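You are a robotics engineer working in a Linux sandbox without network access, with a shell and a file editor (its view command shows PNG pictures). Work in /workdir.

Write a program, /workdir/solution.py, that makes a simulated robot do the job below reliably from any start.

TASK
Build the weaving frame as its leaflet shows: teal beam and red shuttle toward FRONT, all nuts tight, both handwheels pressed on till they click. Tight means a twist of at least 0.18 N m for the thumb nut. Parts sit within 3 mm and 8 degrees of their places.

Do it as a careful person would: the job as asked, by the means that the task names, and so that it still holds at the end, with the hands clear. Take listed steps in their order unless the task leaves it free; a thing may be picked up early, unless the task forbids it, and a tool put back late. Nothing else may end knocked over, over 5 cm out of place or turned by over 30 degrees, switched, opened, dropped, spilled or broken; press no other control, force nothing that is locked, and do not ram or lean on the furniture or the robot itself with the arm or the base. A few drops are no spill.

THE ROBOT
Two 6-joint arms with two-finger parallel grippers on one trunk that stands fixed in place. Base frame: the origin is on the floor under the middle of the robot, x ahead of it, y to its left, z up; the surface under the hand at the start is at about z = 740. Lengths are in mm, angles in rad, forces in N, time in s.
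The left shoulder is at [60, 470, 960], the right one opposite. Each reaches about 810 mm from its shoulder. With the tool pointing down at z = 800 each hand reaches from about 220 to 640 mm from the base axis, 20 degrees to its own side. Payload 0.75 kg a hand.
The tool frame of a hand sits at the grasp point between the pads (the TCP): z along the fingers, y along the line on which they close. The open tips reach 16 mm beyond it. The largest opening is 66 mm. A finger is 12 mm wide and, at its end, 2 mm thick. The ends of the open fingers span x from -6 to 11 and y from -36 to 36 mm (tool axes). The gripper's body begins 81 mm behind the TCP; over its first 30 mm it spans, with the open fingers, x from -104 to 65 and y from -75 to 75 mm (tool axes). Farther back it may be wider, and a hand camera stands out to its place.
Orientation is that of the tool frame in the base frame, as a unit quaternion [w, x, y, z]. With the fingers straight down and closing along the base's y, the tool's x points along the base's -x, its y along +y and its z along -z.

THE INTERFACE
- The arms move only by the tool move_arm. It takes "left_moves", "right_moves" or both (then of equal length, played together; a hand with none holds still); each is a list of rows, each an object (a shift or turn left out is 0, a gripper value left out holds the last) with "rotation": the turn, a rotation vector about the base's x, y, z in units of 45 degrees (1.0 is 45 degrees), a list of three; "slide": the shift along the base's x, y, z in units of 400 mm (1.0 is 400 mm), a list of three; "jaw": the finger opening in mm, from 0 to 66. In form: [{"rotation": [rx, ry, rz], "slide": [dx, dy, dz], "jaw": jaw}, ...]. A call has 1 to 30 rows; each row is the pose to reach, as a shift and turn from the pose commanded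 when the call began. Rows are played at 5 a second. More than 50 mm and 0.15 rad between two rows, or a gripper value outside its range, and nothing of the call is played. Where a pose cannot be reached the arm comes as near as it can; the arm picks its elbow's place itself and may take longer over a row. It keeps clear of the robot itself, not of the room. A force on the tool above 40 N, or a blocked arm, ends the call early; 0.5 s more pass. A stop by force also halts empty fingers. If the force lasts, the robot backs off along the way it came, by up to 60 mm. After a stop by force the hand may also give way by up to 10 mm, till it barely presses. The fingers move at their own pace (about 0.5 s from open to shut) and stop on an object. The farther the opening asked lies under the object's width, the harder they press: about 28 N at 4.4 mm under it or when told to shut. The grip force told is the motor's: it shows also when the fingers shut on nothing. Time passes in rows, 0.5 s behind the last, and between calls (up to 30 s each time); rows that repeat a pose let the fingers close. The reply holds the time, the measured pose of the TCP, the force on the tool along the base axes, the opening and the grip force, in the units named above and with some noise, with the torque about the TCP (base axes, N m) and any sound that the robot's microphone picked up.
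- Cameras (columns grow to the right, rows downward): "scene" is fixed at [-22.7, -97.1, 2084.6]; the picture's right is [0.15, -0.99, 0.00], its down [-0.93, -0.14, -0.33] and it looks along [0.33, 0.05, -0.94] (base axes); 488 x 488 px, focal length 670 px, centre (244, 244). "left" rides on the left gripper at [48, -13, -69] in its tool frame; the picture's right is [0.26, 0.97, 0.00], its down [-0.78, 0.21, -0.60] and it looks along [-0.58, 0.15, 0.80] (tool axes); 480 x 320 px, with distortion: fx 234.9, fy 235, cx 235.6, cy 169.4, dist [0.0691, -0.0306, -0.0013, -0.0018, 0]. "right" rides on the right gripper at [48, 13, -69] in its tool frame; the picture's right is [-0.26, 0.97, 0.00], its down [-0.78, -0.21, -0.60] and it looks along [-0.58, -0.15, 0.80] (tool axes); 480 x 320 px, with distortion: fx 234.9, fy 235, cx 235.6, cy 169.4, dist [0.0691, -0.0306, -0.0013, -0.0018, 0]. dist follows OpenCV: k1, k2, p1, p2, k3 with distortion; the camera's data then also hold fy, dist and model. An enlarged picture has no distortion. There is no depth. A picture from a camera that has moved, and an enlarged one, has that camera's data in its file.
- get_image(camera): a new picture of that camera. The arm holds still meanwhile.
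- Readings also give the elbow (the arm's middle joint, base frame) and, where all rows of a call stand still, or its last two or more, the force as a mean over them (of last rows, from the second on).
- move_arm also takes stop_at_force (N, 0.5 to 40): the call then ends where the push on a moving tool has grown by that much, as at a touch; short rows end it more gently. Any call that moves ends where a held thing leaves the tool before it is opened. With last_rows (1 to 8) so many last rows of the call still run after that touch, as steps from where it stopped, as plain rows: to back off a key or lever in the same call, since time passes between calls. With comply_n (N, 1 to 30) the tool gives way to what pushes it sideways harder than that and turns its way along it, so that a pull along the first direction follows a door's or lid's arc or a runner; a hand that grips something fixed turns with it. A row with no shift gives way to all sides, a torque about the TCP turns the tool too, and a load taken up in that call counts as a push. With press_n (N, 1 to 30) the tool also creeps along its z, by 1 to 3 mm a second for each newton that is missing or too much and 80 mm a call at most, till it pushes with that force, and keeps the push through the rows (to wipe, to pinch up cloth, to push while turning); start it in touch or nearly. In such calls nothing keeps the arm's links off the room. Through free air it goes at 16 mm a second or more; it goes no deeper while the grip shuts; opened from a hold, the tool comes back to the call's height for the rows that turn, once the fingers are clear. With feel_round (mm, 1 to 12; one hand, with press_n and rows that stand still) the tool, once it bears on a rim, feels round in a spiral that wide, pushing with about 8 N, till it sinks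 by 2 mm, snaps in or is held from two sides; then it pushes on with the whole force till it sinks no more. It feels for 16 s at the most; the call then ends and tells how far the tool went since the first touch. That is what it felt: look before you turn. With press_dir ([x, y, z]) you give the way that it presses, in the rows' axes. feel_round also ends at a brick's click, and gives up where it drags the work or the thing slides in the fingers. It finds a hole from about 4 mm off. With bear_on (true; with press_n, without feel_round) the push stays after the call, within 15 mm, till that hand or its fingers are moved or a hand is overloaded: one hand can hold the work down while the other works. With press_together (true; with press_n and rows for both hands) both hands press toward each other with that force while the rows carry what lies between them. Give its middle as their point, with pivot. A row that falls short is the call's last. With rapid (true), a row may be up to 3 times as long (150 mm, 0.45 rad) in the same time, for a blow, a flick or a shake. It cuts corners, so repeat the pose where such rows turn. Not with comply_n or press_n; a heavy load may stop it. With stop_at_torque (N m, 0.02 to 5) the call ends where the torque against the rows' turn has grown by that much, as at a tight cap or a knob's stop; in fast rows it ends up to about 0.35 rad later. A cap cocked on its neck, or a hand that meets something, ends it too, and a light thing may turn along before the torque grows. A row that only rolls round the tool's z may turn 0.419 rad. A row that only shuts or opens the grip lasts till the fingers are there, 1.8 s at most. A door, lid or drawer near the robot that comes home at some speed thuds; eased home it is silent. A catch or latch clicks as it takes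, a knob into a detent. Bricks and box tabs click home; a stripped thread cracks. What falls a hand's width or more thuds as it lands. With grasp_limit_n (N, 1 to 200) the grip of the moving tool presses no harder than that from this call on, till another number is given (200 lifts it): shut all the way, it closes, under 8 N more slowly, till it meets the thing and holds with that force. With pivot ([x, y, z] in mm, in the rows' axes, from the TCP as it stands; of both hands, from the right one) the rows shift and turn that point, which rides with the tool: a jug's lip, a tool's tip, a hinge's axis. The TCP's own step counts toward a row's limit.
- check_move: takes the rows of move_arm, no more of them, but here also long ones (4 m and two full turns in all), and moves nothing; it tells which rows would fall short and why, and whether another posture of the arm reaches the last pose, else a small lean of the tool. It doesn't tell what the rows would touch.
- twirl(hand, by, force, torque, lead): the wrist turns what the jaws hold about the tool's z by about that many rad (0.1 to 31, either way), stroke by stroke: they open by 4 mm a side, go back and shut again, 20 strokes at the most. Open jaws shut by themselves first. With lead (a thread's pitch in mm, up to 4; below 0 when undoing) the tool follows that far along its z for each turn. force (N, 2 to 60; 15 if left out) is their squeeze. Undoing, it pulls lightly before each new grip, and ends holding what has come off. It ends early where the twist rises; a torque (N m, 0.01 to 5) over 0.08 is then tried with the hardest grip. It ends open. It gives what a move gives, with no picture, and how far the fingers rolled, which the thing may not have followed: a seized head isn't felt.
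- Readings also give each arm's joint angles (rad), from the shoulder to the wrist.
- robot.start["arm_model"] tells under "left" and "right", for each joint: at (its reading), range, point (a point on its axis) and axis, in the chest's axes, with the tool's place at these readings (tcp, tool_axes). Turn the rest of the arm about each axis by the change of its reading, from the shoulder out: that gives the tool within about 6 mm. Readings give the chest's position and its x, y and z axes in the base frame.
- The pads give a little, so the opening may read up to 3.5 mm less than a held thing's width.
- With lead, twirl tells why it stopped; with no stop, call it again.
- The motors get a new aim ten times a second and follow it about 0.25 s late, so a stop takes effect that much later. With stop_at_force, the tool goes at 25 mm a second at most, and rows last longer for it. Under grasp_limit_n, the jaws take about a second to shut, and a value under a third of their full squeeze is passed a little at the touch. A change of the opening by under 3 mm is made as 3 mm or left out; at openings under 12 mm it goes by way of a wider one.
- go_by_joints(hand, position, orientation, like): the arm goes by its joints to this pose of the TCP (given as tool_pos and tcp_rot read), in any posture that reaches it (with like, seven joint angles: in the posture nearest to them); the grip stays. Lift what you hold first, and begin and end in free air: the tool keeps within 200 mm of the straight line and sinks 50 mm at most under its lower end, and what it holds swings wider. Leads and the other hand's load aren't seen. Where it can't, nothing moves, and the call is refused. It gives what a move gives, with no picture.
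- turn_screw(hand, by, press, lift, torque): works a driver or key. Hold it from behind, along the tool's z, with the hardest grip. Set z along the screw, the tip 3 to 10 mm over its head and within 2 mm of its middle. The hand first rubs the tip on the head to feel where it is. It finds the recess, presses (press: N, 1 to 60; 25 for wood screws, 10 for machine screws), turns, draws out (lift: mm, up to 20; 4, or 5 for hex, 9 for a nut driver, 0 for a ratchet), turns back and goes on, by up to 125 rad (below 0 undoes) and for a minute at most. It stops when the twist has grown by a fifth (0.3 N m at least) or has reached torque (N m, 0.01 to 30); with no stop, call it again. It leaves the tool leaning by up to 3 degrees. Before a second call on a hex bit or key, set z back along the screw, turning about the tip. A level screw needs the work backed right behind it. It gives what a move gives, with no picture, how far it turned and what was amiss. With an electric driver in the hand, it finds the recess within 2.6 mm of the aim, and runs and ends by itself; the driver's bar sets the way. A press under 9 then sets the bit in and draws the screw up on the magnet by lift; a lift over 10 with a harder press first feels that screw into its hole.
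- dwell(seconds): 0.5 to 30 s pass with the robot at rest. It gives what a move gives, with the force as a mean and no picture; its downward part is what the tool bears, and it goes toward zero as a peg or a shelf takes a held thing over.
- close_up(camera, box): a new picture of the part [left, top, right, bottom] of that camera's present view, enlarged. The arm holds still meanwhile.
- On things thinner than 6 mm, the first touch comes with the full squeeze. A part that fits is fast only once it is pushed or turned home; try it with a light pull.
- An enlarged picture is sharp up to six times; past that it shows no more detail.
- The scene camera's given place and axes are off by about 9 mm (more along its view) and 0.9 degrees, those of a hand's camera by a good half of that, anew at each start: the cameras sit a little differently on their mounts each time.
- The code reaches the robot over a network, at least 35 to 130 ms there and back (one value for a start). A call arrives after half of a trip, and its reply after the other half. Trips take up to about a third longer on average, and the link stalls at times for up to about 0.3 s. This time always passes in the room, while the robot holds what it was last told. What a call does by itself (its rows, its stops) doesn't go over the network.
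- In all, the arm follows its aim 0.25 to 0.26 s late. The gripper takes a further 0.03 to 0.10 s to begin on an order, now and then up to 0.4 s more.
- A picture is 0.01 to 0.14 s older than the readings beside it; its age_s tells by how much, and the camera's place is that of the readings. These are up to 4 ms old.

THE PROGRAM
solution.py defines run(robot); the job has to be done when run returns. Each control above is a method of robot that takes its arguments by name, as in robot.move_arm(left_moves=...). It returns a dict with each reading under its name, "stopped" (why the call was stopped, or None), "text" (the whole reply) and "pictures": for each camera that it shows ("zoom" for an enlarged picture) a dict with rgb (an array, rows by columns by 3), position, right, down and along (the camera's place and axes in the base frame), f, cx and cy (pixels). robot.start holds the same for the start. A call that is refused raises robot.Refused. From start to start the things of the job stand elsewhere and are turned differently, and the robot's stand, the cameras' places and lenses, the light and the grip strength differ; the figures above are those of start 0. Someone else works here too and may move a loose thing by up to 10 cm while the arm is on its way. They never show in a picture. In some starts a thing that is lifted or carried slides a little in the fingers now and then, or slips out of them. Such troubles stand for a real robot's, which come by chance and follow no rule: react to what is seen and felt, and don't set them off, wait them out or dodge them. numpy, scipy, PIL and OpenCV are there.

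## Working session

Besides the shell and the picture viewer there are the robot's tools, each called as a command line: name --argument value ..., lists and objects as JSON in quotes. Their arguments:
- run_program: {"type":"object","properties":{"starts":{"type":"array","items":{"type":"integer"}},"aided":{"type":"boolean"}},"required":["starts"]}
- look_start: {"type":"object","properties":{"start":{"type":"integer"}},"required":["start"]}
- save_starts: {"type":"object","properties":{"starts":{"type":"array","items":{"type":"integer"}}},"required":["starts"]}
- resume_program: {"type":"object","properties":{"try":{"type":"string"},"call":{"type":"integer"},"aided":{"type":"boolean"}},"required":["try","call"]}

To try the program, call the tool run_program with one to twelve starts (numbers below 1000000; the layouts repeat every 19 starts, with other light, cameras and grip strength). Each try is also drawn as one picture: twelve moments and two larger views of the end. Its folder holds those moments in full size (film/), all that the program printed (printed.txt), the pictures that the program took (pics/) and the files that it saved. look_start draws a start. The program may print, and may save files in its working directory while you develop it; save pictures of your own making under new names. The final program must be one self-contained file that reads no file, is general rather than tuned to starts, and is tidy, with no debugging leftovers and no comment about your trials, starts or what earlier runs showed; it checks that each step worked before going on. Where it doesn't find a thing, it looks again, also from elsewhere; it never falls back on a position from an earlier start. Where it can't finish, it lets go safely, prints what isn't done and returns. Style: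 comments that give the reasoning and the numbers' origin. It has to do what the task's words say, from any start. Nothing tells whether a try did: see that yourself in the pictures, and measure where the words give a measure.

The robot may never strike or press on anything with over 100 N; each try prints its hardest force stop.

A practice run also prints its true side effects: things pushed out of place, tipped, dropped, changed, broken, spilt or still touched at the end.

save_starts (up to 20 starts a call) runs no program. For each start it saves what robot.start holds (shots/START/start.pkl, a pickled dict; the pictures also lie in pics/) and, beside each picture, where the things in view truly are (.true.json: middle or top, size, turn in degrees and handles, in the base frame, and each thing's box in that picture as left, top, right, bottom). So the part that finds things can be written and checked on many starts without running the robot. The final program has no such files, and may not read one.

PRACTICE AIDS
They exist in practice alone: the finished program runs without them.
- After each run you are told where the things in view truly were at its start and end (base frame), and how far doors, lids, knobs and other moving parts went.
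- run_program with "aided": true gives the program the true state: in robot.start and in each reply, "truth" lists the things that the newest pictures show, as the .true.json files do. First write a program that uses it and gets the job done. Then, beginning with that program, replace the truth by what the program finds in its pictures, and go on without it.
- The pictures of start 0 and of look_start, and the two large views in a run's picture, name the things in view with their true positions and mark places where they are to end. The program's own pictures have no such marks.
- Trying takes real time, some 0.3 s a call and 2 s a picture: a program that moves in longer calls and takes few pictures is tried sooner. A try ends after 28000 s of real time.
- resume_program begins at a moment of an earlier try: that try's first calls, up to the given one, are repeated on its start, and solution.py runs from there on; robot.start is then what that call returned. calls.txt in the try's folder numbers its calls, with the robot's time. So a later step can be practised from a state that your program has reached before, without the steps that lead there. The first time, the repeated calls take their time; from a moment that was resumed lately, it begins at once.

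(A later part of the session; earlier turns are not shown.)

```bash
            box_corners = cv2.boxPoints(cv2.minAreaRect(outline[:, :2].astype(np.float32)))
            ring = planar(np.r_[box_corners, box_corners[:1]])
            for a, b in zip(ring, ring[1:]):
                some = np.linspace(a, b, 2 + int(abs(b - a) / (400 if bit == 1 else 25)))[1:]
                self.points += list(some)
                self.bits += [bit] * len(some)
        self.points, self.bits = np.array(self.points), np.array(self.bits)
        self._list_drags()
        self.seats = [(seat, self._ways_to(seat)) for seat in bench.seats if seat.part is None]

    def wrists(self, tools):
        """For tool poses in the room: the wrists' places on the base, and how far over the
        mat from a shoulder they may be."""
        points = backed_off(tools, HOVER)[:, :3, 3] - HAND * tools[:, :3, 2]
        rise = points[:, 2] - self.shoulders[0, 2]
        return planar(carry(self.to_base, points)), np.sqrt(WRIST_REACH ** 2 - rise ** 2)

    def _list_drags(self):
        self.handles, paths, wrists, reaches = [], [], [], []
        for side in (part for part in self.bench.frame if part.name == "side"):
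            heights = self.bench.heights(self.bench.loose + [side])
            for x in HANDLES:
                tools = side.T @ np.array([g[0] for g in grasps_at((x, 0, 33), EY, 20, ASLANT)])
                cost, openings = squeeze(tools, 20, heights)
                wrist, reach = self.wrists(tools)
                reach[np.isinf(cost)] = 0
                for angle, share in itertools.product(range(0, 360, 30), (-1, 0, 1)):
                    self.handles.append((self.to_base @ tools, cost, openings))
                    paths.append(drag_path(planar(carry(self.to_base @ side.T, (x, 0, 0))),
                                           np.exp(1j * angle * DEG), share))
                    wrists.append(wrist[::2])
                    reaches.append(np.maximum(reach[::2], reach[1::2]))
        self.paths, self.grips, self.reaches = np.array(paths), np.array(wrists), np.array(reaches)

    def _ways_to(self, seat):
        """For each arm: the wrist's places, reaches and costs with which it can serve a seat."""
        bench, grasps = self.bench, GRASPS[seat.name]
        stance = bench.base.T @ seat.last_held
        tools = stance @ grasps.twins @ grasps.poses[:, None]
        setting = holds(None, seat.name, [stance], self.framed, seat.grasps)[0]
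        setting += 1.5 * (1 + tools[..., 2, 2])
        parts = [part for part in bench.loose if part.name == seat.name]
        ways = []
        for arm in bench.arms:
            taking = np.full(len(tools), MOVE_COST if seat.name in PARKING else np.inf)
            for part in parts:
                if part.holder is None:
                    taking = np.minimum(taking, holds(arm, seat.name, [part.T], self.bare)[0].min(1))
                elif part.holder is arm:
                    taking[part.grasp] = 0
            cost = (setting + taking[:, None]).ravel()
            order = np.argsort(cost)[:np.isfinite(cost).sum()]
            wrist, reach = self.wrists(tools.reshape(-1, 4, 4)[order])
            _, first = np.unique(np.round(wrist / 20), return_index=True)
            ways.append((wrist[first], reach[first], cost[order][first]))
        return ways

    def judge(self, places, headings):
        """For poses of the frame: the worth of the seats that can be served there, in their
        order, less a little for how far off the next is; and whether any can be served."""
        worth, count = np.zeros((2, len(places)))
        going = np.ones(len(places), bool)
        shoulders = (planar(self.shoulders)[:, None] - places) / headings
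        for _, group in itertools.groupby(self.seats, lambda pair: pair[0].step):
            shorts = []
            for seat, ways in group:
                gain, short = np.zeros(len(places)), np.full(len(places), 400.0)
                for own, other, (wrist, reach, cost) in zip(shoulders, shoulders[::-1], ways):
                    beyond = np.abs(own[:, None] - wrist) - reach
                    if seat.name == "wheel":  # the other hand, leaning, reaches 100 mm farther
                        spot = 15.5 * np.sign(seat.T[0, 3]) + STUD_Y * 1j
                        beyond = np.maximum(beyond, np.abs(other - spot)[:, None] - WRIST_REACH - 70)
                    gains = np.maximum(SEAT_WORTH - cost + beyond.clip(-30) / -60, 0.5) * (beyond < 0)
                    gain = np.maximum(gain, gains.max(1, initial=0))
                    short = np.minimum(short, beyond.min(1, initial=400))
                worth += gain * going
                count += (short < 0) * going
                shorts.append(np.maximum(short, 0))
            worth -= np.sum(shorts, 0) / 50 * going
            going &= np.max(shorts, 0) == 0
        return worth, count > 0

    def hits(self, places, headings, margin):
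        """The bits of the obstacles that the frame comes that near to, at each pose."""
        low, high = FOOTPRINT[2] - margin * (1 + 1j), FOOTPRINT[0] + margin * (1 + 1j)
        points = (self.points - places[..., None]) * headings[..., None].conj()
        inside = ((points.real > low.real) & (points.real < high.real)
                  & (points.imag > low.imag) & (points.imag < high.imag))
        corners = spatial(places[..., None] + headings[..., None] * FOOTPRINT)
        studs = spatial(places[..., None] + headings[..., None] * planar(np.array(CORNERS)))
        barred = ((self.bare.under(corners, margin) > margin / 2 + 1).any(-1)
                  | (np.abs(studs[..., :2]) > MAT_HALF + 12 - margin).any((-1, -2)))
        return np.bitwise_or.reduce(self.bits * inside, -1) | barred

    def follow_on(self, stand):
        """The poses that one more drag leads to: places, headings, blockers, drags, strides."""
        places = stand.place + stand.heading * self.paths[:, 0]
        headings = stand.heading * self.paths[:, 1]
        able = np.zeros(places.shape, bool)
        for arm, shoulder in zip(self.bench.arms, planar(self.shoulders)):
            apart_ = np.abs(((shoulder - places) / headings)[..., None] - self.grips[:, None])
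            within = np.logical_and.accumulate(apart_ < self.reaches[:, None], 1).any(2)
            able |= within & (arm.load is None)
        # A frame that stands close to something may be drawn away from it.
        bits = np.ones(places.shape, int)
        for strides, margin in ((slice(1, 3), 2.0), (slice(3, None), 12.0)):
            some = able[:, strides]
            bits[:, strides][some] = self.hits(places[:, strides][some], headings[:, strides][some], margin)
        bits[:, 0] = stand.blockers
        bits = np.bitwise_or.accumulate(bits, 1)
        drags, strides = np.nonzero((bits & 1 == 0) & (np.arange(STRIDES + 1) > 2))
        return places[drags, strides], headings[drags, strides], bits[drags, strides], drags, strides

    def stands(self, depth=5, width=30):
        """Poses worth going to, best first, from a beam search over drags."""
        base = self.bench.base.T
        front = [Stand(planar(base[:3, 3]), np.exp(1j * yaw_of(base)), [], 0)]
        worth, serves = self.judge(np.array([front[0].place]), np.array([front[0].heading]))
        front[0].score, front[0].serves = worth[0], serves[0]
        found = list(front)
        for level in range(1, depth + 1) if len(self.paths) else ():
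            ends = [self.follow_on(stand) for stand in front]
            if not ends:
                break
            parents = np.repeat(np.arange(len(front)), [len(end[0]) for end in ends])
            places, headings, bits, drags, strides = (np.concatenate(c) for c in zip(*ends))
            cost = DRAG_COST * level + 0.02 * strides + BLOCKER_COST * sum(
                bits >> k & 1 for k in range(1, len(self.movable) + 1))
            order = thinned(places, headings, cost, 8.0)
            worth, serves = self.judge(places[order], headings[order])
            score, before, front = worth - cost[order], front, []
            picks = thinned(places[order], headings[order], -score, 25.0)[:width]
            for k, value, good in zip(order[picks], score[picks], serves[picks]):
                parent = before[parents[k]]
                front.append(Stand(places[k], headings[k],
                                   parent.legs + [(parent, drags[k], strides[k])], bits[k]))
                front[-1].score, front[-1].serves = value, good
            found += front
        return sorted((stand for stand in found if stand.serves), key=lambda stand: -stand.score)

    def track(self, leg):
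        """The base's poses along a drag."""
        stand, drag, strides = leg
        return stand.T @ np.array([flat(p.real, p.imag, 0, np.angle(h))
                                   for p, h in self.paths[drag].T[:strides + 1]])

    def grip_for(self, leg, heights):
        """The best arm, grasp (in the base's frame) and opening for a drag, or None."""
        track, (grasps, price, openings) = self.track(leg), self.handles[leg[1]]
        tools = (track[:, None] @ grasps).reshape(-1, 4, 4)
        clear = heights.clear(tools, np.r_[BODY_SKIN, finger_points(38)], 6.0)
        choices = []
        for arm in (arm for arm in self.bench.arms if arm.load is None):
            cost = np.where(clear, strain(arm, tools), np.inf).reshape(len(track), -1).max(0) + price
            rolls = arm.model.joints(tools)[:, 5].reshape(len(track), -1)
            cost[np.ptp(rolls, axis=0) > np.pi] = np.inf
            choices += [(cost.min(), arm, grasps[cost.argmin()], openings[cost.argmin()])]
        best = min(choices, key=lambda choice: choice[0])
        return best[1:] if np.isfinite(best[0]) else None


def thinned(places, headings, cost, cell):
    """The cheapest pose in each cell of so many mm, cheapest first."""
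    order = np.argsort(cost)
    cells = np.rint(np.c_[places.real, places.imag, 120 * np.angle(headings)][order] / cell)
    return order[np.sort(np.unique(cells @ (1e6, 1e3, 1), return_index=True)[1])]


class Dragging(Fastening):
    @property
    def aboard(self):
        """The loose parts that lie on the base, and go where it goes."""
        return [part for part in self.loose if part.holder is None and part.T is not None
                and (np.abs(carry(inverse(self.base.T), part.middle)[:2]) < (115, 86)).all()]

    def put_frame(self, T):
        motion = T @ inverse(self.base.T)
        for part in self.frame + self.aboard:
            part.T = motion @ part.T

    def drag(self, arm, grasp, opening, track):
        """Takes the frame by a side and draws it along a track of poses."""
        self.rest(arm.other)
        self.travel(arm, arm.model.joints(backed_off(self.base.T @ grasp, HOVER)), opening)
        if not self.measure_frame(arm.look()):
            raise Trouble("the frame is not where it was", self.base)
        self.reach_for(arm, self.base, grasp)
        arm.grip(0)
        width = arm.opening
        if abs(width - 19.5) > 3:
            raise Trouble(f"the fingers shut to {width} mm on the frame", self.base)

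        def hand():
            """The fingertips' place and the heading of their closing line."""
            return flat(*carry(arm.tool, PINCH), np.arctan2(arm.tool[1, 1], arm.tool[0, 1]))

        held = inverse(self.base.T) @ hand()
        marks = track @ held
        for _ in range(len(marks) + 12):
            # The arm is soft and trails by up to 30 mm, so its aim is led on by what is missing.
            misses = gap(hand(), marks)
            nearest = np.linalg.norm(misses[:, :2], axis=1).argmin()
            step = misses[min(nearest + 1, len(marks) - 1)] * (1, 1, 0, 0, 0, 1)
            pried = arm.opening > width + 2 or np.linalg.norm(arm.force) > 28
            log('   drag', nearest, step[[0, 1, 5]] * [1, 1, 1e3], arm.force, arm.torque[2], arm.opening)  #DEV
            if pried or np.linalg.norm(step[:2]) < 3:
                break
            step[2] = np.clip(0.4 * arm.force[2] - 0.4, -2, 2)  # neither lift it nor press it down
            tool = inverse(arm.bias) @ nudge(hand(), 0.9 * step) @ inverse(hand()) @ arm.tool
            if arm.reaches(tool[None])[0] < -0.05:
                break
            if arm.jog(arm.model.joints(tool) - arm.q, 2)["stopped"]:
                break
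        arm.ease()
        T = hand() @ inverse(held)
        self.put_frame(flat(*T[:2, 3], 0, yaw_of(T)))
        log('  dragged', gap(track[-1], self.base.T)[[0, 1, 5]] * [1, 1, 1e3])  #DEV
        self.let_go(arm, opening)
        self.measure(self.frame, arm.look(), doubt_of(2, 0.15, 0.04, 2))
        self.find_frame(arm)
        log('  measured', gap(track[-1], self.base.T)[[0, 1, 5]] * [1, 1, 1e3])  #DEV
E
cat > src/n_job.py <<'E'

# ======================================================================================
# The job: the leaflet's steps in their order, and carrying on when one goes wrong.
# ======================================================================================

class Job(Dragging):
    @property
    def due(self):
        """The seats of the present step that are not done."""
        waiting = [seat for seat in self.seats if not seat.done]
        return [seat for seat in waiting if seat.step == waiting[0].step]

    def best_move(self, relays):
        """The cheapest move toward a due seat, or None. A part in the hand comes first, and
        parts near the frame are used up early, since they hem it in."""
        held = [part for part in self.loose if part.holder is not None]
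        moves, places = [], {}
        for part in held or self.loose:
            seats = [seat for seat in self.due if seat.name == part.name and seat.part is None]
            if not seats:
                continue
            if relays and part.name not in places:
                places[part.name] = parking_places(part.name, self.heights(), self.base.T, self.rng, 40)
            move = plan_move(self, part, seats, *places.get(part.name, ()))
            moves += [move] * bool(np.isfinite(move.cost))
        return min(moves, default=None, key=lambda move: move.cost + np.linalg.norm(
            move.part.middle - self.base.middle) / 400)

    def clearing_move(self, part, tracks=()):
        """The cheapest move that parks a part away from the frame's tracks, or None."""
        swept = [(self.base.shape, T) for track in tracks for T in track]
        places, prices = parking_places(part.name, self.heights([part], swept), self.base.T, self.rng, 60)
        if not places:
            return None
        prices += [max(280 - abs(T[1, 3]), 0) / 100 for T in places]
        move = plan_move(self, part, [], places, prices)
        return move if np.isfinite(move.cost) else None

    def carry_out(self, move):
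        arm, part, seat = move.arm, move.part, move.seat
        log('MOVE', part.name, arm.name, move.cost, 'to', seat.T[:2, 3] if seat else move.goal[:3, 3], 'lean', move.grasp[:3, 2])  #DEV
        self.grudges[part, arm, move.number] += 0.5  # should the move fail, another is tried
        if part.holder is None:
            self.take(move)
        if seat is None:
            self.park(move)
        elif part.name == "wheel":
            self.push_on(move)
        elif part.name == "nut":
            self.insert(move)
            self.start_nut(arm, seat)
        else:
            self.let_go(arm, self.insert(move))
            self.confirm(arm, part, seat)
            seat.done = True
        self.grudges[part, arm, move.number] -= 0.5

    def serves_at(self, stand, blockers):
        """Whether a due seat can be served with the frame there and those parts out of the way."""
        kept = [part.T for part in self.parts]
        self.put_frame(stand.T)
        for part in blockers:
            part.T = kept[self.parts.index(part)] if part.T is None else self.spare_pose(part)
        serves = bool(self.best_move(False) or self.best_move(True))
        for part, T in zip(self.parts, kept):
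            part.T = T
        return serves

    def spare_pose(self, part):
        """A stand-in for the place where a part will be parked: by the nearer front corner."""
        return shift(*(np.array([-120, np.copysign(320, part.middle[1])]) - part.middle[:2])) @ part.T

    def make_way(self):
        """No part can go straight to its seat: relays one, clears the way or drags the frame."""
        planner = DragPlanner(self)
        for stand in planner.stands()[:40]:
            blockers = [part for k, part in enumerate(planner.movable) if stand.blockers & 2 << k]
            if not stand.legs:
                move = self.best_move(True)
                if move is not None:
                    return self.carry_out(move)
                continue
            heights = self.heights(self.frame + self.aboard + blockers)
            grips = [planner.grip_for(leg, heights) for leg in stand.legs]
            if None in grips or not self.serves_at(stand, blockers):
                continue
            tracks = [planner.track(leg) for leg in stand.legs]
            log('PLAN', [(round(t[-1, 0, 3]), round(t[-1, 1, 3]), round(yaw_of(t[-1]) / DEG)) for t in tracks], [p.name for p in blockers], stand.score)  #DEV
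            if not blockers:
                return self.drag(*grips[0], tracks[0])
            move = self.clearing_move(blockers[0], tracks)
            if move is not None:
                return self.carry_out(move)
        raise Trouble(f"no way to bring the {self.due[0].name} to its place")

    def advance(self):
        for seat in self.due:
            if seat.part is not None:
                return self.tighten(seat) if seat.name == "nut" else self.push_home(seat)
        move = self.best_move(False)
        return self.make_way() if move is None else self.carry_out(move)
E
cat > dev/sim.py <<'E'
# offline run of the planners with a teleporting executor
from off import *
class Sim(Job):
    n=0
    def carry_out(self,m):
        p=m.part; self.n+=1
        self.say.append(f"{p.name[:5]}:{m.arm.name[0]}{m.cost:.1f}"+('' if m.seat else f'>park{m.goal[:3,3].round().astype(int).tolist()}'))
        p.T=m.goal if m.seat is None else self.base.T@m.seat.T
        if m.seat: p.seat=m.seat; m.seat.part=p; m.seat.done=True
    def drag(self,arm,grasp,opening,track):
        self.n+=1; T=nudge(track[-1],self.rng.normal(0,1,6)*(3,3,0,0,0,0.03)); self.put_frame(T)
        self.say.append(f"DRAG:{arm.name[0]}({T[0,3]:.0f},{T[1,3]:.0f},{yaw_of(T)/DEG:.0f})")
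import core
if 'v' not in sys.argv: core.log=lambda *a,**k:None
for k in [int(a) for a in sys.argv[1:] if a.isdigit()]:
    b=layout(k,Sim); b.say=[]; t=time.time(); b.rng=np.random.default_rng(int(os.environ.get('SEED',0)))
    try:
        while b.due and b.n<50: b.advance()
    except Trouble as e: b.say.append('TROUBLE '+str(e))
    d=sum('DRAG' in s for s in b.say); pk=sum('park' in s for s in b.say)
    print(k,'OK' if not b.due else 'FAIL',f'drags {d} parks {pk} {time.time()-t:.0f}s',' '.join(b.say) if b.due or 'q' not in sys.argv else '',flush=True)
E
cd dev && python - <<'E'
s=open('devlog.py').read()
s=s.replace("extra={k:v","done=[s.done for s in b.seats],\n      extra={k:v").replace("    b.__dict__.update(d['extra'])","    for s,f in zip(b.seats,d.get('done',[s.part is not None for s in b.seats])): s.done=f\n    b.__dict__.update(d['extra'])")
open('devlog.py','w').write(s)
E
timeout 500 python sim.py 8 0
```

```text
Traceback (most recent call last):
  File "/workdir/dev/sim.py", line 18, in <module>
    while b.due and b.n<50: b.advance()
                            ~~~~~~~~~^^
  File "/workdir/src/n_job.py", line 101, in advance
    return self.make_way() if move is None else self.carry_out(move)
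           ~~~~~~~~~~~~~^^
  File "/workdir/src/n_job.py", line 91, in make_way
    move = self.clearing_move(blockers[0], tracks)
  File "/workdir/src/n_job.py", line 35, in clearing_move
    prices += [max(280 - abs(T[1, 3]), 0) / 100 for T in places]
numpy._core._exceptions._UFuncOutputCastingError: Cannot cast ufunc 'add' output from dtype('float64') to dtype('int64') with casting rule 'same_kind'
```

```bash
cd /workdir && ls && wc -l src/*.py && cat mk.sh && ls dev runs
```

```text
dev
mk.sh
mont.py
pics
runs
shots
solution.py
src
start0
    81 src/a_geometry.py
    97 src/b_solids.py
    99 src/b_things.py
   124 src/c_kinematics.py
   292 src/d_edges.py
   228 src/e_locate.py
   104 src/f_room.py
   180 src/g_search.py
   248 src/h_arm.py
   192 src/i_bench.py
   223 src/j_grasps.py
   224 src/k_handling.py
   194 src/l_fastening.py
   281 src/m_dragging.py
   101 src/n_job.py
  2668 total
#!/bin/bash
# development build: sources + log helper + an experiment
cd /workdir; cat src/*.py dev/devlog.py $@ > solution.py
dev:
ba.pkl
ba.py
basic.py
cal011.pkl
cam.py
core.py
devlog.py
e1.py
e10.py
e11.py
e12.py
e13.py
e14.py
e15.py
e16.py
e17.py
e18.py
e19.py
e2.py
e20.py
e21.py
e22.py
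e23.py
e24.py
e25.py
e26.py
e27.py
e28.py
e3.py
e4.py
e5.py
geo0.pkl
geo0_T.pkl
grid0.py
grip0.pkl
lg.sh
mounts0.pkl
off.py
plot.py
pshapes.py
replay.py
show.py
sim.py
src_bak1
sv0.pkl
sv23.pkl
sv24.pkl
sv25.pkl
sv26.pkl
sv27.pkl
sv29.pkl
sv31.pkl
sv34.pkl
sv36.pkl
t1.py
t10.py
t11.py
t12.py
t13.py
t14.py
t15.py
t16.py
t17.py
t18.py
t19.py
t2.py
t20.py
t21.py
t22.py
t23.py
t24.py
t25.py
t26.py
t27.py
t28.py
t29.py
t3.py
t30.py
t31.py
t32.py
t33.py
t34.py
t35.py
t36.py
t37.py
t38.py
t39.py
t4.py
t40.py
t41.py
t5.py
t6.py
t7.py
t8.py
t9.py
v.py
v5.py
x.py

runs:
002_start0
003_start0
004_start0
005_start0
006_start0
007_start0
008_start0
009_start0
010_start0
010_start14
011_start23
011_start24
011_start25
011_start26
011_start27
011_start28
011_start29
011_start31
011_start34
011_start36
012_start8
013_start8
014_start8
015_start8
016_start8
017_start8
018_start8
019_start8
020_start8
021_start0
021_start13
021_start7
022_start0
023_start20
023_start21
023_start22
023_start23
023_start24
023_start25
023_start28
023_start29
024_start8
025_start8
026_start8
027_start8
028_start8
029_start8
030_start8
031_start8
032_start8
033_start8
```

```bash
cd /workdir && cat src/a_geometry.py src/b_solids.py src/b_things.py src/c_kinematics.py
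```

```text
import collections
import itertools

import cv2
import numpy as np
from scipy.spatial.transform import Rotation

# ======================================================================================
# Poses. Lengths are in mm; angles are in rad unless a name or comment says degrees.
# ======================================================================================

DEG = np.pi / 180
EX, EY, EZ = np.eye(3)


def turn(vector):
    """Rotation matrix of a rotation vector."""
    return cv2.Rodrigues(np.array(vector, float))[0]


def turn_of(matrix):
    """Rotation vector of a rotation matrix or a pose, or of each in a row of them."""
    return Rotation.from_matrix(matrix[..., :3, :3]).as_rotvec()


def pose(position=(0, 0, 0), rotation=None):
    T = np.eye(4)
    T[:3, 3] = position
    if rotation is not None:
        T[:3, :3] = rotation
    return T


def shift(x=0.0, y=0.0, z=0.0):
    return pose((x, y, z))


def spin(axis, angle):
    return pose(rotation=turn(np.asarray(axis) * angle))


def flat(x, y, z, yaw):
    return shift(x, y, z) @ spin(EZ, yaw)


def inverse(T):
    """The true inverse: with a transpose, rounding errors would triple at every fit."""
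    return np.linalg.inv(T)


def carry(T, points):
    return np.asarray(points, float) @ T[:3, :3].T + T[:3, 3]


def yaw_of(T):
    return np.arctan2(T[1, 0] - T[0, 1], T[0, 0] + T[1, 1])


def wrap(angle):
    return (angle + np.pi) % (2 * np.pi) - np.pi


def unit(v):
    return v / np.maximum(np.linalg.norm(v, axis=-1, keepdims=True), 1e-12)


def nudge(T, step):
    """T shifted by step[:3] and turned about its own origin by step[3:] (outer axes)."""
    return pose(T[:3, 3] + step[:3], turn(step[3:]) @ T[:3, :3])


def gap(T_from, T_to):
    """The step that nudges one pose onto the other."""
    turned = T_to[..., :3, :3] @ T_from[..., :3, :3].swapaxes(-1, -2)
    return np.concatenate([T_to[..., :3, 3] - T_from[..., :3, 3], turn_of(turned)], -1)


def size_of(step):
    """A step's length in mm and its turn in degrees."""
    return np.linalg.norm(step[:3]), np.linalg.norm(step[3:]) / DEG


# ======================================================================================
# Shapes. Every thing is a set of convex solids, which serve to predict the edges in a
# picture, to tell what hides what, and to keep the hands clear.
# ======================================================================================

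# Colours of upward faces, read from pictures whose colour cast was taken out on the mat.
COLOURS = {
    "mat": (92, 117, 148), "wood": (212, 180, 130), "board": (204, 161, 111),
    "walnut": (152, 112, 84), "brass": (175, 139, 62), "teal": (73, 158, 161),
    "cream": (235, 235, 218), "red": (147, 55, 57), "black": (66, 65, 63),
    "hole": (44, 34, 27), "steel": (200, 200, 200), "label": (98, 158, 158),
    "mirror": (125, 110, 90), "table": (204, 176, 130), "finger": (50, 48, 45),
    "tongue": (152, 112, 84),
}
MATERIALS = list(COLOURS)
PALETTE = np.array(list(COLOURS.values()), float)


class Solid:
    """A convex solid lofted through rings that have the same number of corners."""

    def __init__(self, rings, material):
        rings = np.array(rings, float)
        count, n = rings.shape[:2]
        self.material = MATERIALS.index(material)
        self.corners = rings.reshape(-1, 3)
        faces = [list(range(n)), [(count - 1) * n + i for i in range(n)]]
        for r, i in itertools.product(range(count - 1), range(n)):
            j = (i + 1) % n
            faces.append([r * n + i, r * n + j, (r + 1) * n + j, (r + 1) * n + i])
        middle = self.corners.mean(0)
        normals, shared = [], {}
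        for k, face in enumerate(faces):
            p = self.corners[face] - self.corners[face].mean(0)
            normal = unit(np.cross(p, np.roll(p, -1, 0)).sum(0))
            normals.append(normal * np.sign(normal @ (self.corners[face].mean(0) - middle)))
            for a, b in zip(face, face[1:] + face[:1]):
                shared.setdefault((min(a, b), max(a, b)), []).append(k)
        self.normals = np.array(normals)
        self.offsets = (self.corners @ self.normals.T).max(0)
        self.ends = self.corners[np.array(list(shared))]
        self.sides = self.normals[np.array(list(shared.values()))]


def box(x, y, z, material):
    """A box between the limits given for each axis."""
    ring = [(x[0], y[0]), (x[1], y[0]), (x[1], y[1]), (x[0], y[1])]
    return Solid([[(a, b, c) for a, b in ring] for c in z], material)


def lathe(axis, profile, material, at=(0, 0, 0), n=24):
    """A round solid along a local axis; the profile lists (place on the axis, radius)."""
    angles = (np.arange(n) + 0.5) * 2 * np.pi / n
    # The corners stand out as far as the facets fall short of the circle.
    circle = np.stack([np.cos(angles), np.sin(angles)], 1) * 2 / (1 + np.cos(np.pi / n))
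    rings = [np.roll(np.c_[np.full(n, s), circle * r], axis, 1) + at for s, r in profile]
    return Solid(rings, material)


def both(half):
    return (-half, half)


class Shape:
    def __init__(self, solids):
        self.solids = solids
        self.ends = np.concatenate([s.ends for s in solids])
        self.sides = np.concatenate([s.sides for s in solids])
        self.owner = np.concatenate([np.full(len(s.ends), k) for k, s in enumerate(solids)])
        # Facets that meet at under 35 degrees stand for a round surface: no crease shows.
        self.round = (self.sides[:, 0] * self.sides[:, 1]).sum(1) > np.cos(35 * DEG)
        self.corners = np.concatenate([s.corners for s in solids])
        self.low, self.high = self.corners.min(0), self.corners.max(0)
        self.middle = (self.low + self.high) / 2
        self.radius = np.linalg.norm(self.corners - self.middle, axis=1).max()
        self.centres = np.array([s.corners.mean(0) for s in solids])
        self.radii = np.array([np.linalg.norm(s.corners - c, axis=1).max()
                               for s, c in zip(solids, self.centres)])


class Thing:
    """A shape with a pose: in the room, or in the tool frame of the arm that holds it."""

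    def __init__(self, name, shape, T=None, holder=None):
        self.name, self.shape, self.T, self.holder = name, shape, T, holder
        self.seat = None  # its place in the frame, once it is there
        self.grasp = None  # the number of the grasp by which it was last taken

    @property
    def world(self):
        return self.T if self.holder is None else self.holder.tool @ self.T

    @property
    def middle(self):
        return carry(self.world, self.shape.middle)


# The kit's sizes were measured in close pictures. The mat's frame has its origin in the
# middle of the mat's top, with x away from the robot; the base's x points away from FRONT.
TABLE_Z, MAT_HALF, GRID_HALF = -9.0, np.array([169.0, 359.2]), np.array([160, 350])
BOARD, SIDE_HEIGHT, CAP_HEIGHT, NUT_HEIGHT, STUD_TOP = 16.0, 45.0, 12.0, 17.0, 82.0
STUD_X, STUD_Y = 95.0, 70.0
BEAM_X, STICK_X = 66.0, 30.0
SLOTS = [(0.0, 4.5, 16.0), (STICK_X, 3.5, 33.0), (BEAM_X, 6.5, 25.0)]  # x, half width, floor


def base_shape():
    def ring(inset, z):
        return [(a * (115 - inset), b * (86 - inset), z)
                for a, b in ((-1, -1), (1, -1), (1, 1), (-1, 1))]

    solids = [Solid([ring(0, 0), ring(0, BOARD - 1.2), ring(0.3, BOARD - 0.5), ring(1, BOARD)],
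                    "board"), box((-108.8, -95), both(25), (BOARD, BOARD + 0.1), "label")]
    for x, y in itertools.product(both(STUD_X), both(STUD_Y)):
        solids += [lathe(2, [(BOARD, 2.9), (69, 2.9)], "mirror", (x, y, 0), 12),
                   lathe(2, [(69, 3), (STUD_TOP - 1, 3), (STUD_TOP, 2.1)], "steel", (x, y, 0), 12)]
    return Shape(solids)


def side_shape():
    limits = sorted([(x * s + w * t, floor if t < 0 else SIDE_HEIGHT)
                     for x, w, floor in SLOTS for s in {1, 1 - 2 * (x > 0)} for t in (-1, 1)])
    limits = [(-110, SIDE_HEIGHT)] + limits + [(110, 0)]
    solids = [box(both(110), both(10), (0, SLOTS[0][2]), "wood")]
    solids += [box((a, b), both(10), (SLOTS[0][2], top), "wood")
               for (a, top), (b, _) in zip(limits, limits[1:]) if top > SLOTS[0][2]]
    return Shape(solids + [bore(x, SIDE_HEIGHT) for x in both(STUD_X)])


def bore(x, height):
    """A hole shows as a dark disc on both faces."""
    return lathe(2, [(-0.03, 3.6), (height + 0.03, 3.6)], "hole", (x, 0, 0), 12)


def beam_shape(colour):
    return Shape([lathe(1, [(-50, 14.6), (50, 14.6)], colour),
                  lathe(1, [(-59, 14), (59, 14)], "wood"),
                  lathe(1, [(-93.5, 6), (81, 6)], "wood")])


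def slat_shape(half, height, drop, material, *more):
    """The heddle and the sticks rest on their ends; the middle hangs between the sides."""
    return Shape([box(both(half), both(80), (0, height), material),
                  box(both(half), both(59), (-drop, 0), material), *more])


def cradle_solids(x, y):
    return [box((x + a, x + b), (y + c, y + d), (0, 12), "wood") for a, b, c, d in (
        (-26, 26, 9, 15), (-26, 26, -15, -9), (20.6, 26, -9, 9), (-26, -20.6, -9, 9))]


def mat_shape():
    """The mat with the holders that are fixed on it."""
    solids = [box(both(MAT_HALF[0]), both(MAT_HALF[1]), (TABLE_Z, 0), "mat"),
              box((-65, 155), (277, 283), (0, 8), "wood"),
              box((-65, 155), (324, 338), (0, 8), "wood")]
    solids += cradle_solids(-134, -150) + cradle_solids(-134, -220)
    solids += [box((-92, 167), (y - 7, y + 7), (0, 24), "wood") for y in (-177, -315)]
    return Shape(solids)


SHAPES = {
    "base": base_shape(),
    "side": side_shape(),
    "teal beam": beam_shape("teal"),
    "cream beam": beam_shape("cream"),
    "cap": Shape([box((-13, 43), both(10), (0, CAP_HEIGHT), "walnut"),
                  box((23.5, 34.5), both(9), (-6, 0), "tongue"), bore(0, CAP_HEIGHT)]),
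    "nut": Shape([lathe(2, [(4, 12.75), (15.8, 12.75)], "mirror"),
                  lathe(2, [(4.1, 11.8), (NUT_HEIGHT, 11.8)], "brass"),
                  lathe(2, [(0, 8), (4, 8)], "mirror", n=12),
                  lathe(2, [(-0.03, 3.2), (1, 3.2)], "hole", n=12)]),
    "wheel": Shape([lathe(1, [(-8, 18.5), (-6.5, 19.9), (6.5, 19.9), (8, 18.5)], "black", n=32),
                    lathe(1, [(0, 6.5), (8.03, 6.5)], "hole"),
                    lathe(1, [(-8.1, 8), (0, 8)], "brass")]),
    "heddle": slat_shape(4, 77, 7, "wood", box(both(4.02), both(58), (8, 65), "mirror")),
    "shed stick": slat_shape(3, 23.5, 8, "walnut"),
    "shuttle": slat_shape(3, 23.5, 8, "wood", box(both(5.2), both(52.5), (-1, 18), "red")),
    "mat": mat_shape(),
    "table": Shape([box((-205, 420), (-420, 560), (-40, TABLE_Z), "table")]),
}

# The fingers, measured in the hands' own pictures: x along the tip, y outward from the
# gripping face, z along the tool. Their faces toe in by 0.1 rad, so they hold by the tips.
FINGER_TIP = 16.0
FINGER = [[(-1.56, 0, FINGER_TIP), (8.41, 0, FINGER_TIP), (8.41, 1.88, FINGER_TIP),
           (-1.56, 1.88, FINGER_TIP)],
          [(-17.85, 4.55, -30), (17.57, 4.55, -30), (17.57, 22.3, -30), (-17.85, 22.3, -30)]]
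KNUCKLE = [FINGER[1], [(-25, 6, -45), (29.5, 6, -45), (29.5, 29, -45), (-25, 29, -45)],
           [(-25, 6, -56), (29.5, 6, -56), (29.5, 29, -56), (-25, 29, -56)]]


def fingers_shape(opening):
    return Shape([Solid((np.array(rings) + (0, opening / 2, 0)) * (1, side, 1), "finger")
                  for rings in (FINGER, KNUCKLE) for side in (-1, 1)])

# ======================================================================================
# The arms' geometry, from robot.start["arm_model"] and the cameras' data.
# ======================================================================================

SHOULDER = np.array([60.0, 470.0, 960.0])  # the left one; the right is its mirror image
UPPER_ARM, FOREARM, HAND = np.array([60.0, 0.0, 300.0]), 300.0, 199.8
LOWEST = np.array([-3.054, -1.815, 0.035, -3.054, -1.83, -3.054])
HIGHEST = np.array([3.054, 1.2217, 3.107, 3.054, 2.2, 3.054])
CAMERA_AT = np.array([47.8, -13.0, -69.3])  # left camera in its tool frame
CAMERA_AXES = np.array([[0.2563, 0.9666, 0], [-0.7753, 0.2055, -0.5972], [-0.5772, 0.153, 0.8021]])


def hinge(axis, angles):
    """Turns about the y (1) or z (2) axis, one matrix for each angle."""
    a, b = (axis + 1) % 3, (axis + 2) % 3
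    T = np.tile(np.eye(4), np.shape(angles) + (1, 1))
    T[..., a, a] = T[..., b, b] = np.cos(angles)
    T[..., b, a], T[..., a, b] = np.sin(angles), -np.sin(angles)
    return T


def links(side, q):
    """Shoulder, elbow, wrist and tool poses in the robot's frame; side is 1 for left."""
    shoulder = pose(SHOULDER * (1, side, 1)) @ hinge(2, -side * q[..., 0]) @ hinge(1, q[..., 1])
    elbow = shoulder @ pose(UPPER_ARM) @ hinge(1, q[..., 2])
    wrist = elbow @ shift(z=FOREARM) @ hinge(2, -side * q[..., 3]) @ hinge(1, q[..., 4])
    return shoulder, elbow, wrist, wrist @ hinge(2, -side * q[..., 5]) @ shift(z=HAND)


def joints_for(side, T):
    """Joint angles, elbow up, for tool poses in the robot's frame. A pose that is too far
    away gives a straight arm."""
    w = T[..., :3, 3] - T[..., :3, 2] * HAND - SHOULDER * (1, side, 1)
    heading, out = np.arctan2(w[..., 1], w[..., 0]), np.hypot(w[..., 0], w[..., 1])
    upper, crank = np.linalg.norm(UPPER_ARM), np.arctan2(UPPER_ARM[0], UPPER_ARM[2])
    cosine = ((w ** 2).sum(-1) - upper ** 2 - FOREARM ** 2) / (2 * upper * FOREARM)
    bend = np.arccos(np.clip(cosine, -1, 1))
    lift = (np.arctan2(out, w[..., 2]) - crank
            - np.arctan2(FOREARM * np.sin(bend), upper + FOREARM * np.cos(bend)))
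    M = hinge(1, -lift - bend - crank) @ hinge(2, -heading) @ T
    return np.stack([-side * heading, lift, bend + crank,
                     -side * np.arctan2(M[..., 1, 2], M[..., 0, 2]),
                     np.arccos(np.clip(M[..., 2, 2], -1, 1)),
                     -side * np.arctan2(M[..., 2, 1], -M[..., 2, 0])], -1)


def nominal_mount(side):
    axes = CAMERA_AXES * (1, side, 1) * np.array([[side], [1], [1]])
    return pose(CAMERA_AT * (1, side, 1), Rotation.from_matrix(axes.T).as_matrix())


class Calibration:
    """Where an arm's tool truly is, in the mat's frame, for given joint readings.

    Unknown are a zero error for each joint, the sag of three joints under the arm's
    weight, the robot's place by the mat and the camera's seat on the gripper. They are
    fitted anew to all camera poses that have been measured on the mat's grid."""

    SPREAD = np.r_[[0.04] * 6, [0.01] * 3, 30, 30, 4, 0.004, 0.004, 0.04, [0.4] * 3, [0.004] * 3]

    def __init__(self, side, stand, mount):
        self.side, self.first_stand, self.first_mount = side, stand, mount
        self.values = np.zeros(len(self.SPREAD))
        self.doubt = np.diag(self.SPREAD ** 2)
        self.readings, self.poses, self.weights = [], [], []

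    def stand(self, values=None):
        values = self.values if values is None else values
        return nudge(self.first_stand, values[9:15])

    def mount(self, values=None):
        values = self.values if values is None else values
        return nudge(self.first_mount, values[15:])

    def error(self, q, values=None):
        values = self.values if values is None else values
        upper = np.sin(q[..., 1] + 0.2)
        fore = np.sin(q[..., 1] + q[..., 2])
        hand = np.sin(q[..., 1] + q[..., 2] + q[..., 4])
        error = np.zeros(q.shape) + values[:6]
        error[..., 1] += values[6] * (upper + fore / 2 - 1.2)
        error[..., 2] += values[7] * (fore + hand / 4 - 1.0)
        error[..., 4] += values[8] * hand
        return error

    def tool(self, q, values=None):
        return self.stand(values) @ links(self.side, q + self.error(q, values))[3]

    def camera(self, q, values=None):
        return self.tool(q, values) @ self.mount(values)

    def joints(self, T):
        """The readings at which the tool truly has these poses."""
        true = joints_for(self.side, inverse(self.stand()) @ T)
        return true - self.error(true - self.error(true))

    def slopes(self, q):
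        camera = self.camera(q)
        return np.stack([gap(camera, self.camera(q, self.values + step)) / 1e-5
                         for step in np.eye(len(self.values)) * 1e-5], -1)

    def camera_doubt(self, q):
        slopes = self.slopes(q)
        return slopes @ self.doubt @ slopes.T + MODEL_DOUBT

    def learn(self, q, camera, doubt):
        self.readings.append(q)
        self.poses.append(camera)
        self.weights.append(np.linalg.inv(doubt + MODEL_DOUBT))
        q, poses, weights = (np.array(v) for v in (self.readings, self.poses, self.weights))
        for round_ in range(3):
            miss, slopes = gap(self.camera(q), poses), self.slopes(q)
            # After the first round, poses that disagree with the rest lose their say.
            odd = np.einsum("ni,nij,nj->n", miss, weights, miss) * (round_ > 0)
            weighted = (weights / (1 + odd / 40)[:, None, None]) @ slopes
            information = np.einsum("nia,nib->ab", weighted, slopes) + np.diag(self.SPREAD ** -2)
            push = np.einsum("nia,ni->a", weighted, miss) - self.values / self.SPREAD ** 2
            self.doubt = np.linalg.inv(information)
            self.values = self.values + self.doubt @ push


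# What the fitted model leaves over: 0.3 mm and 0.1 degrees.
MODEL_DOUBT = np.diag([0.3 ** 2] * 3 + [0.0015 ** 2] * 3)
```

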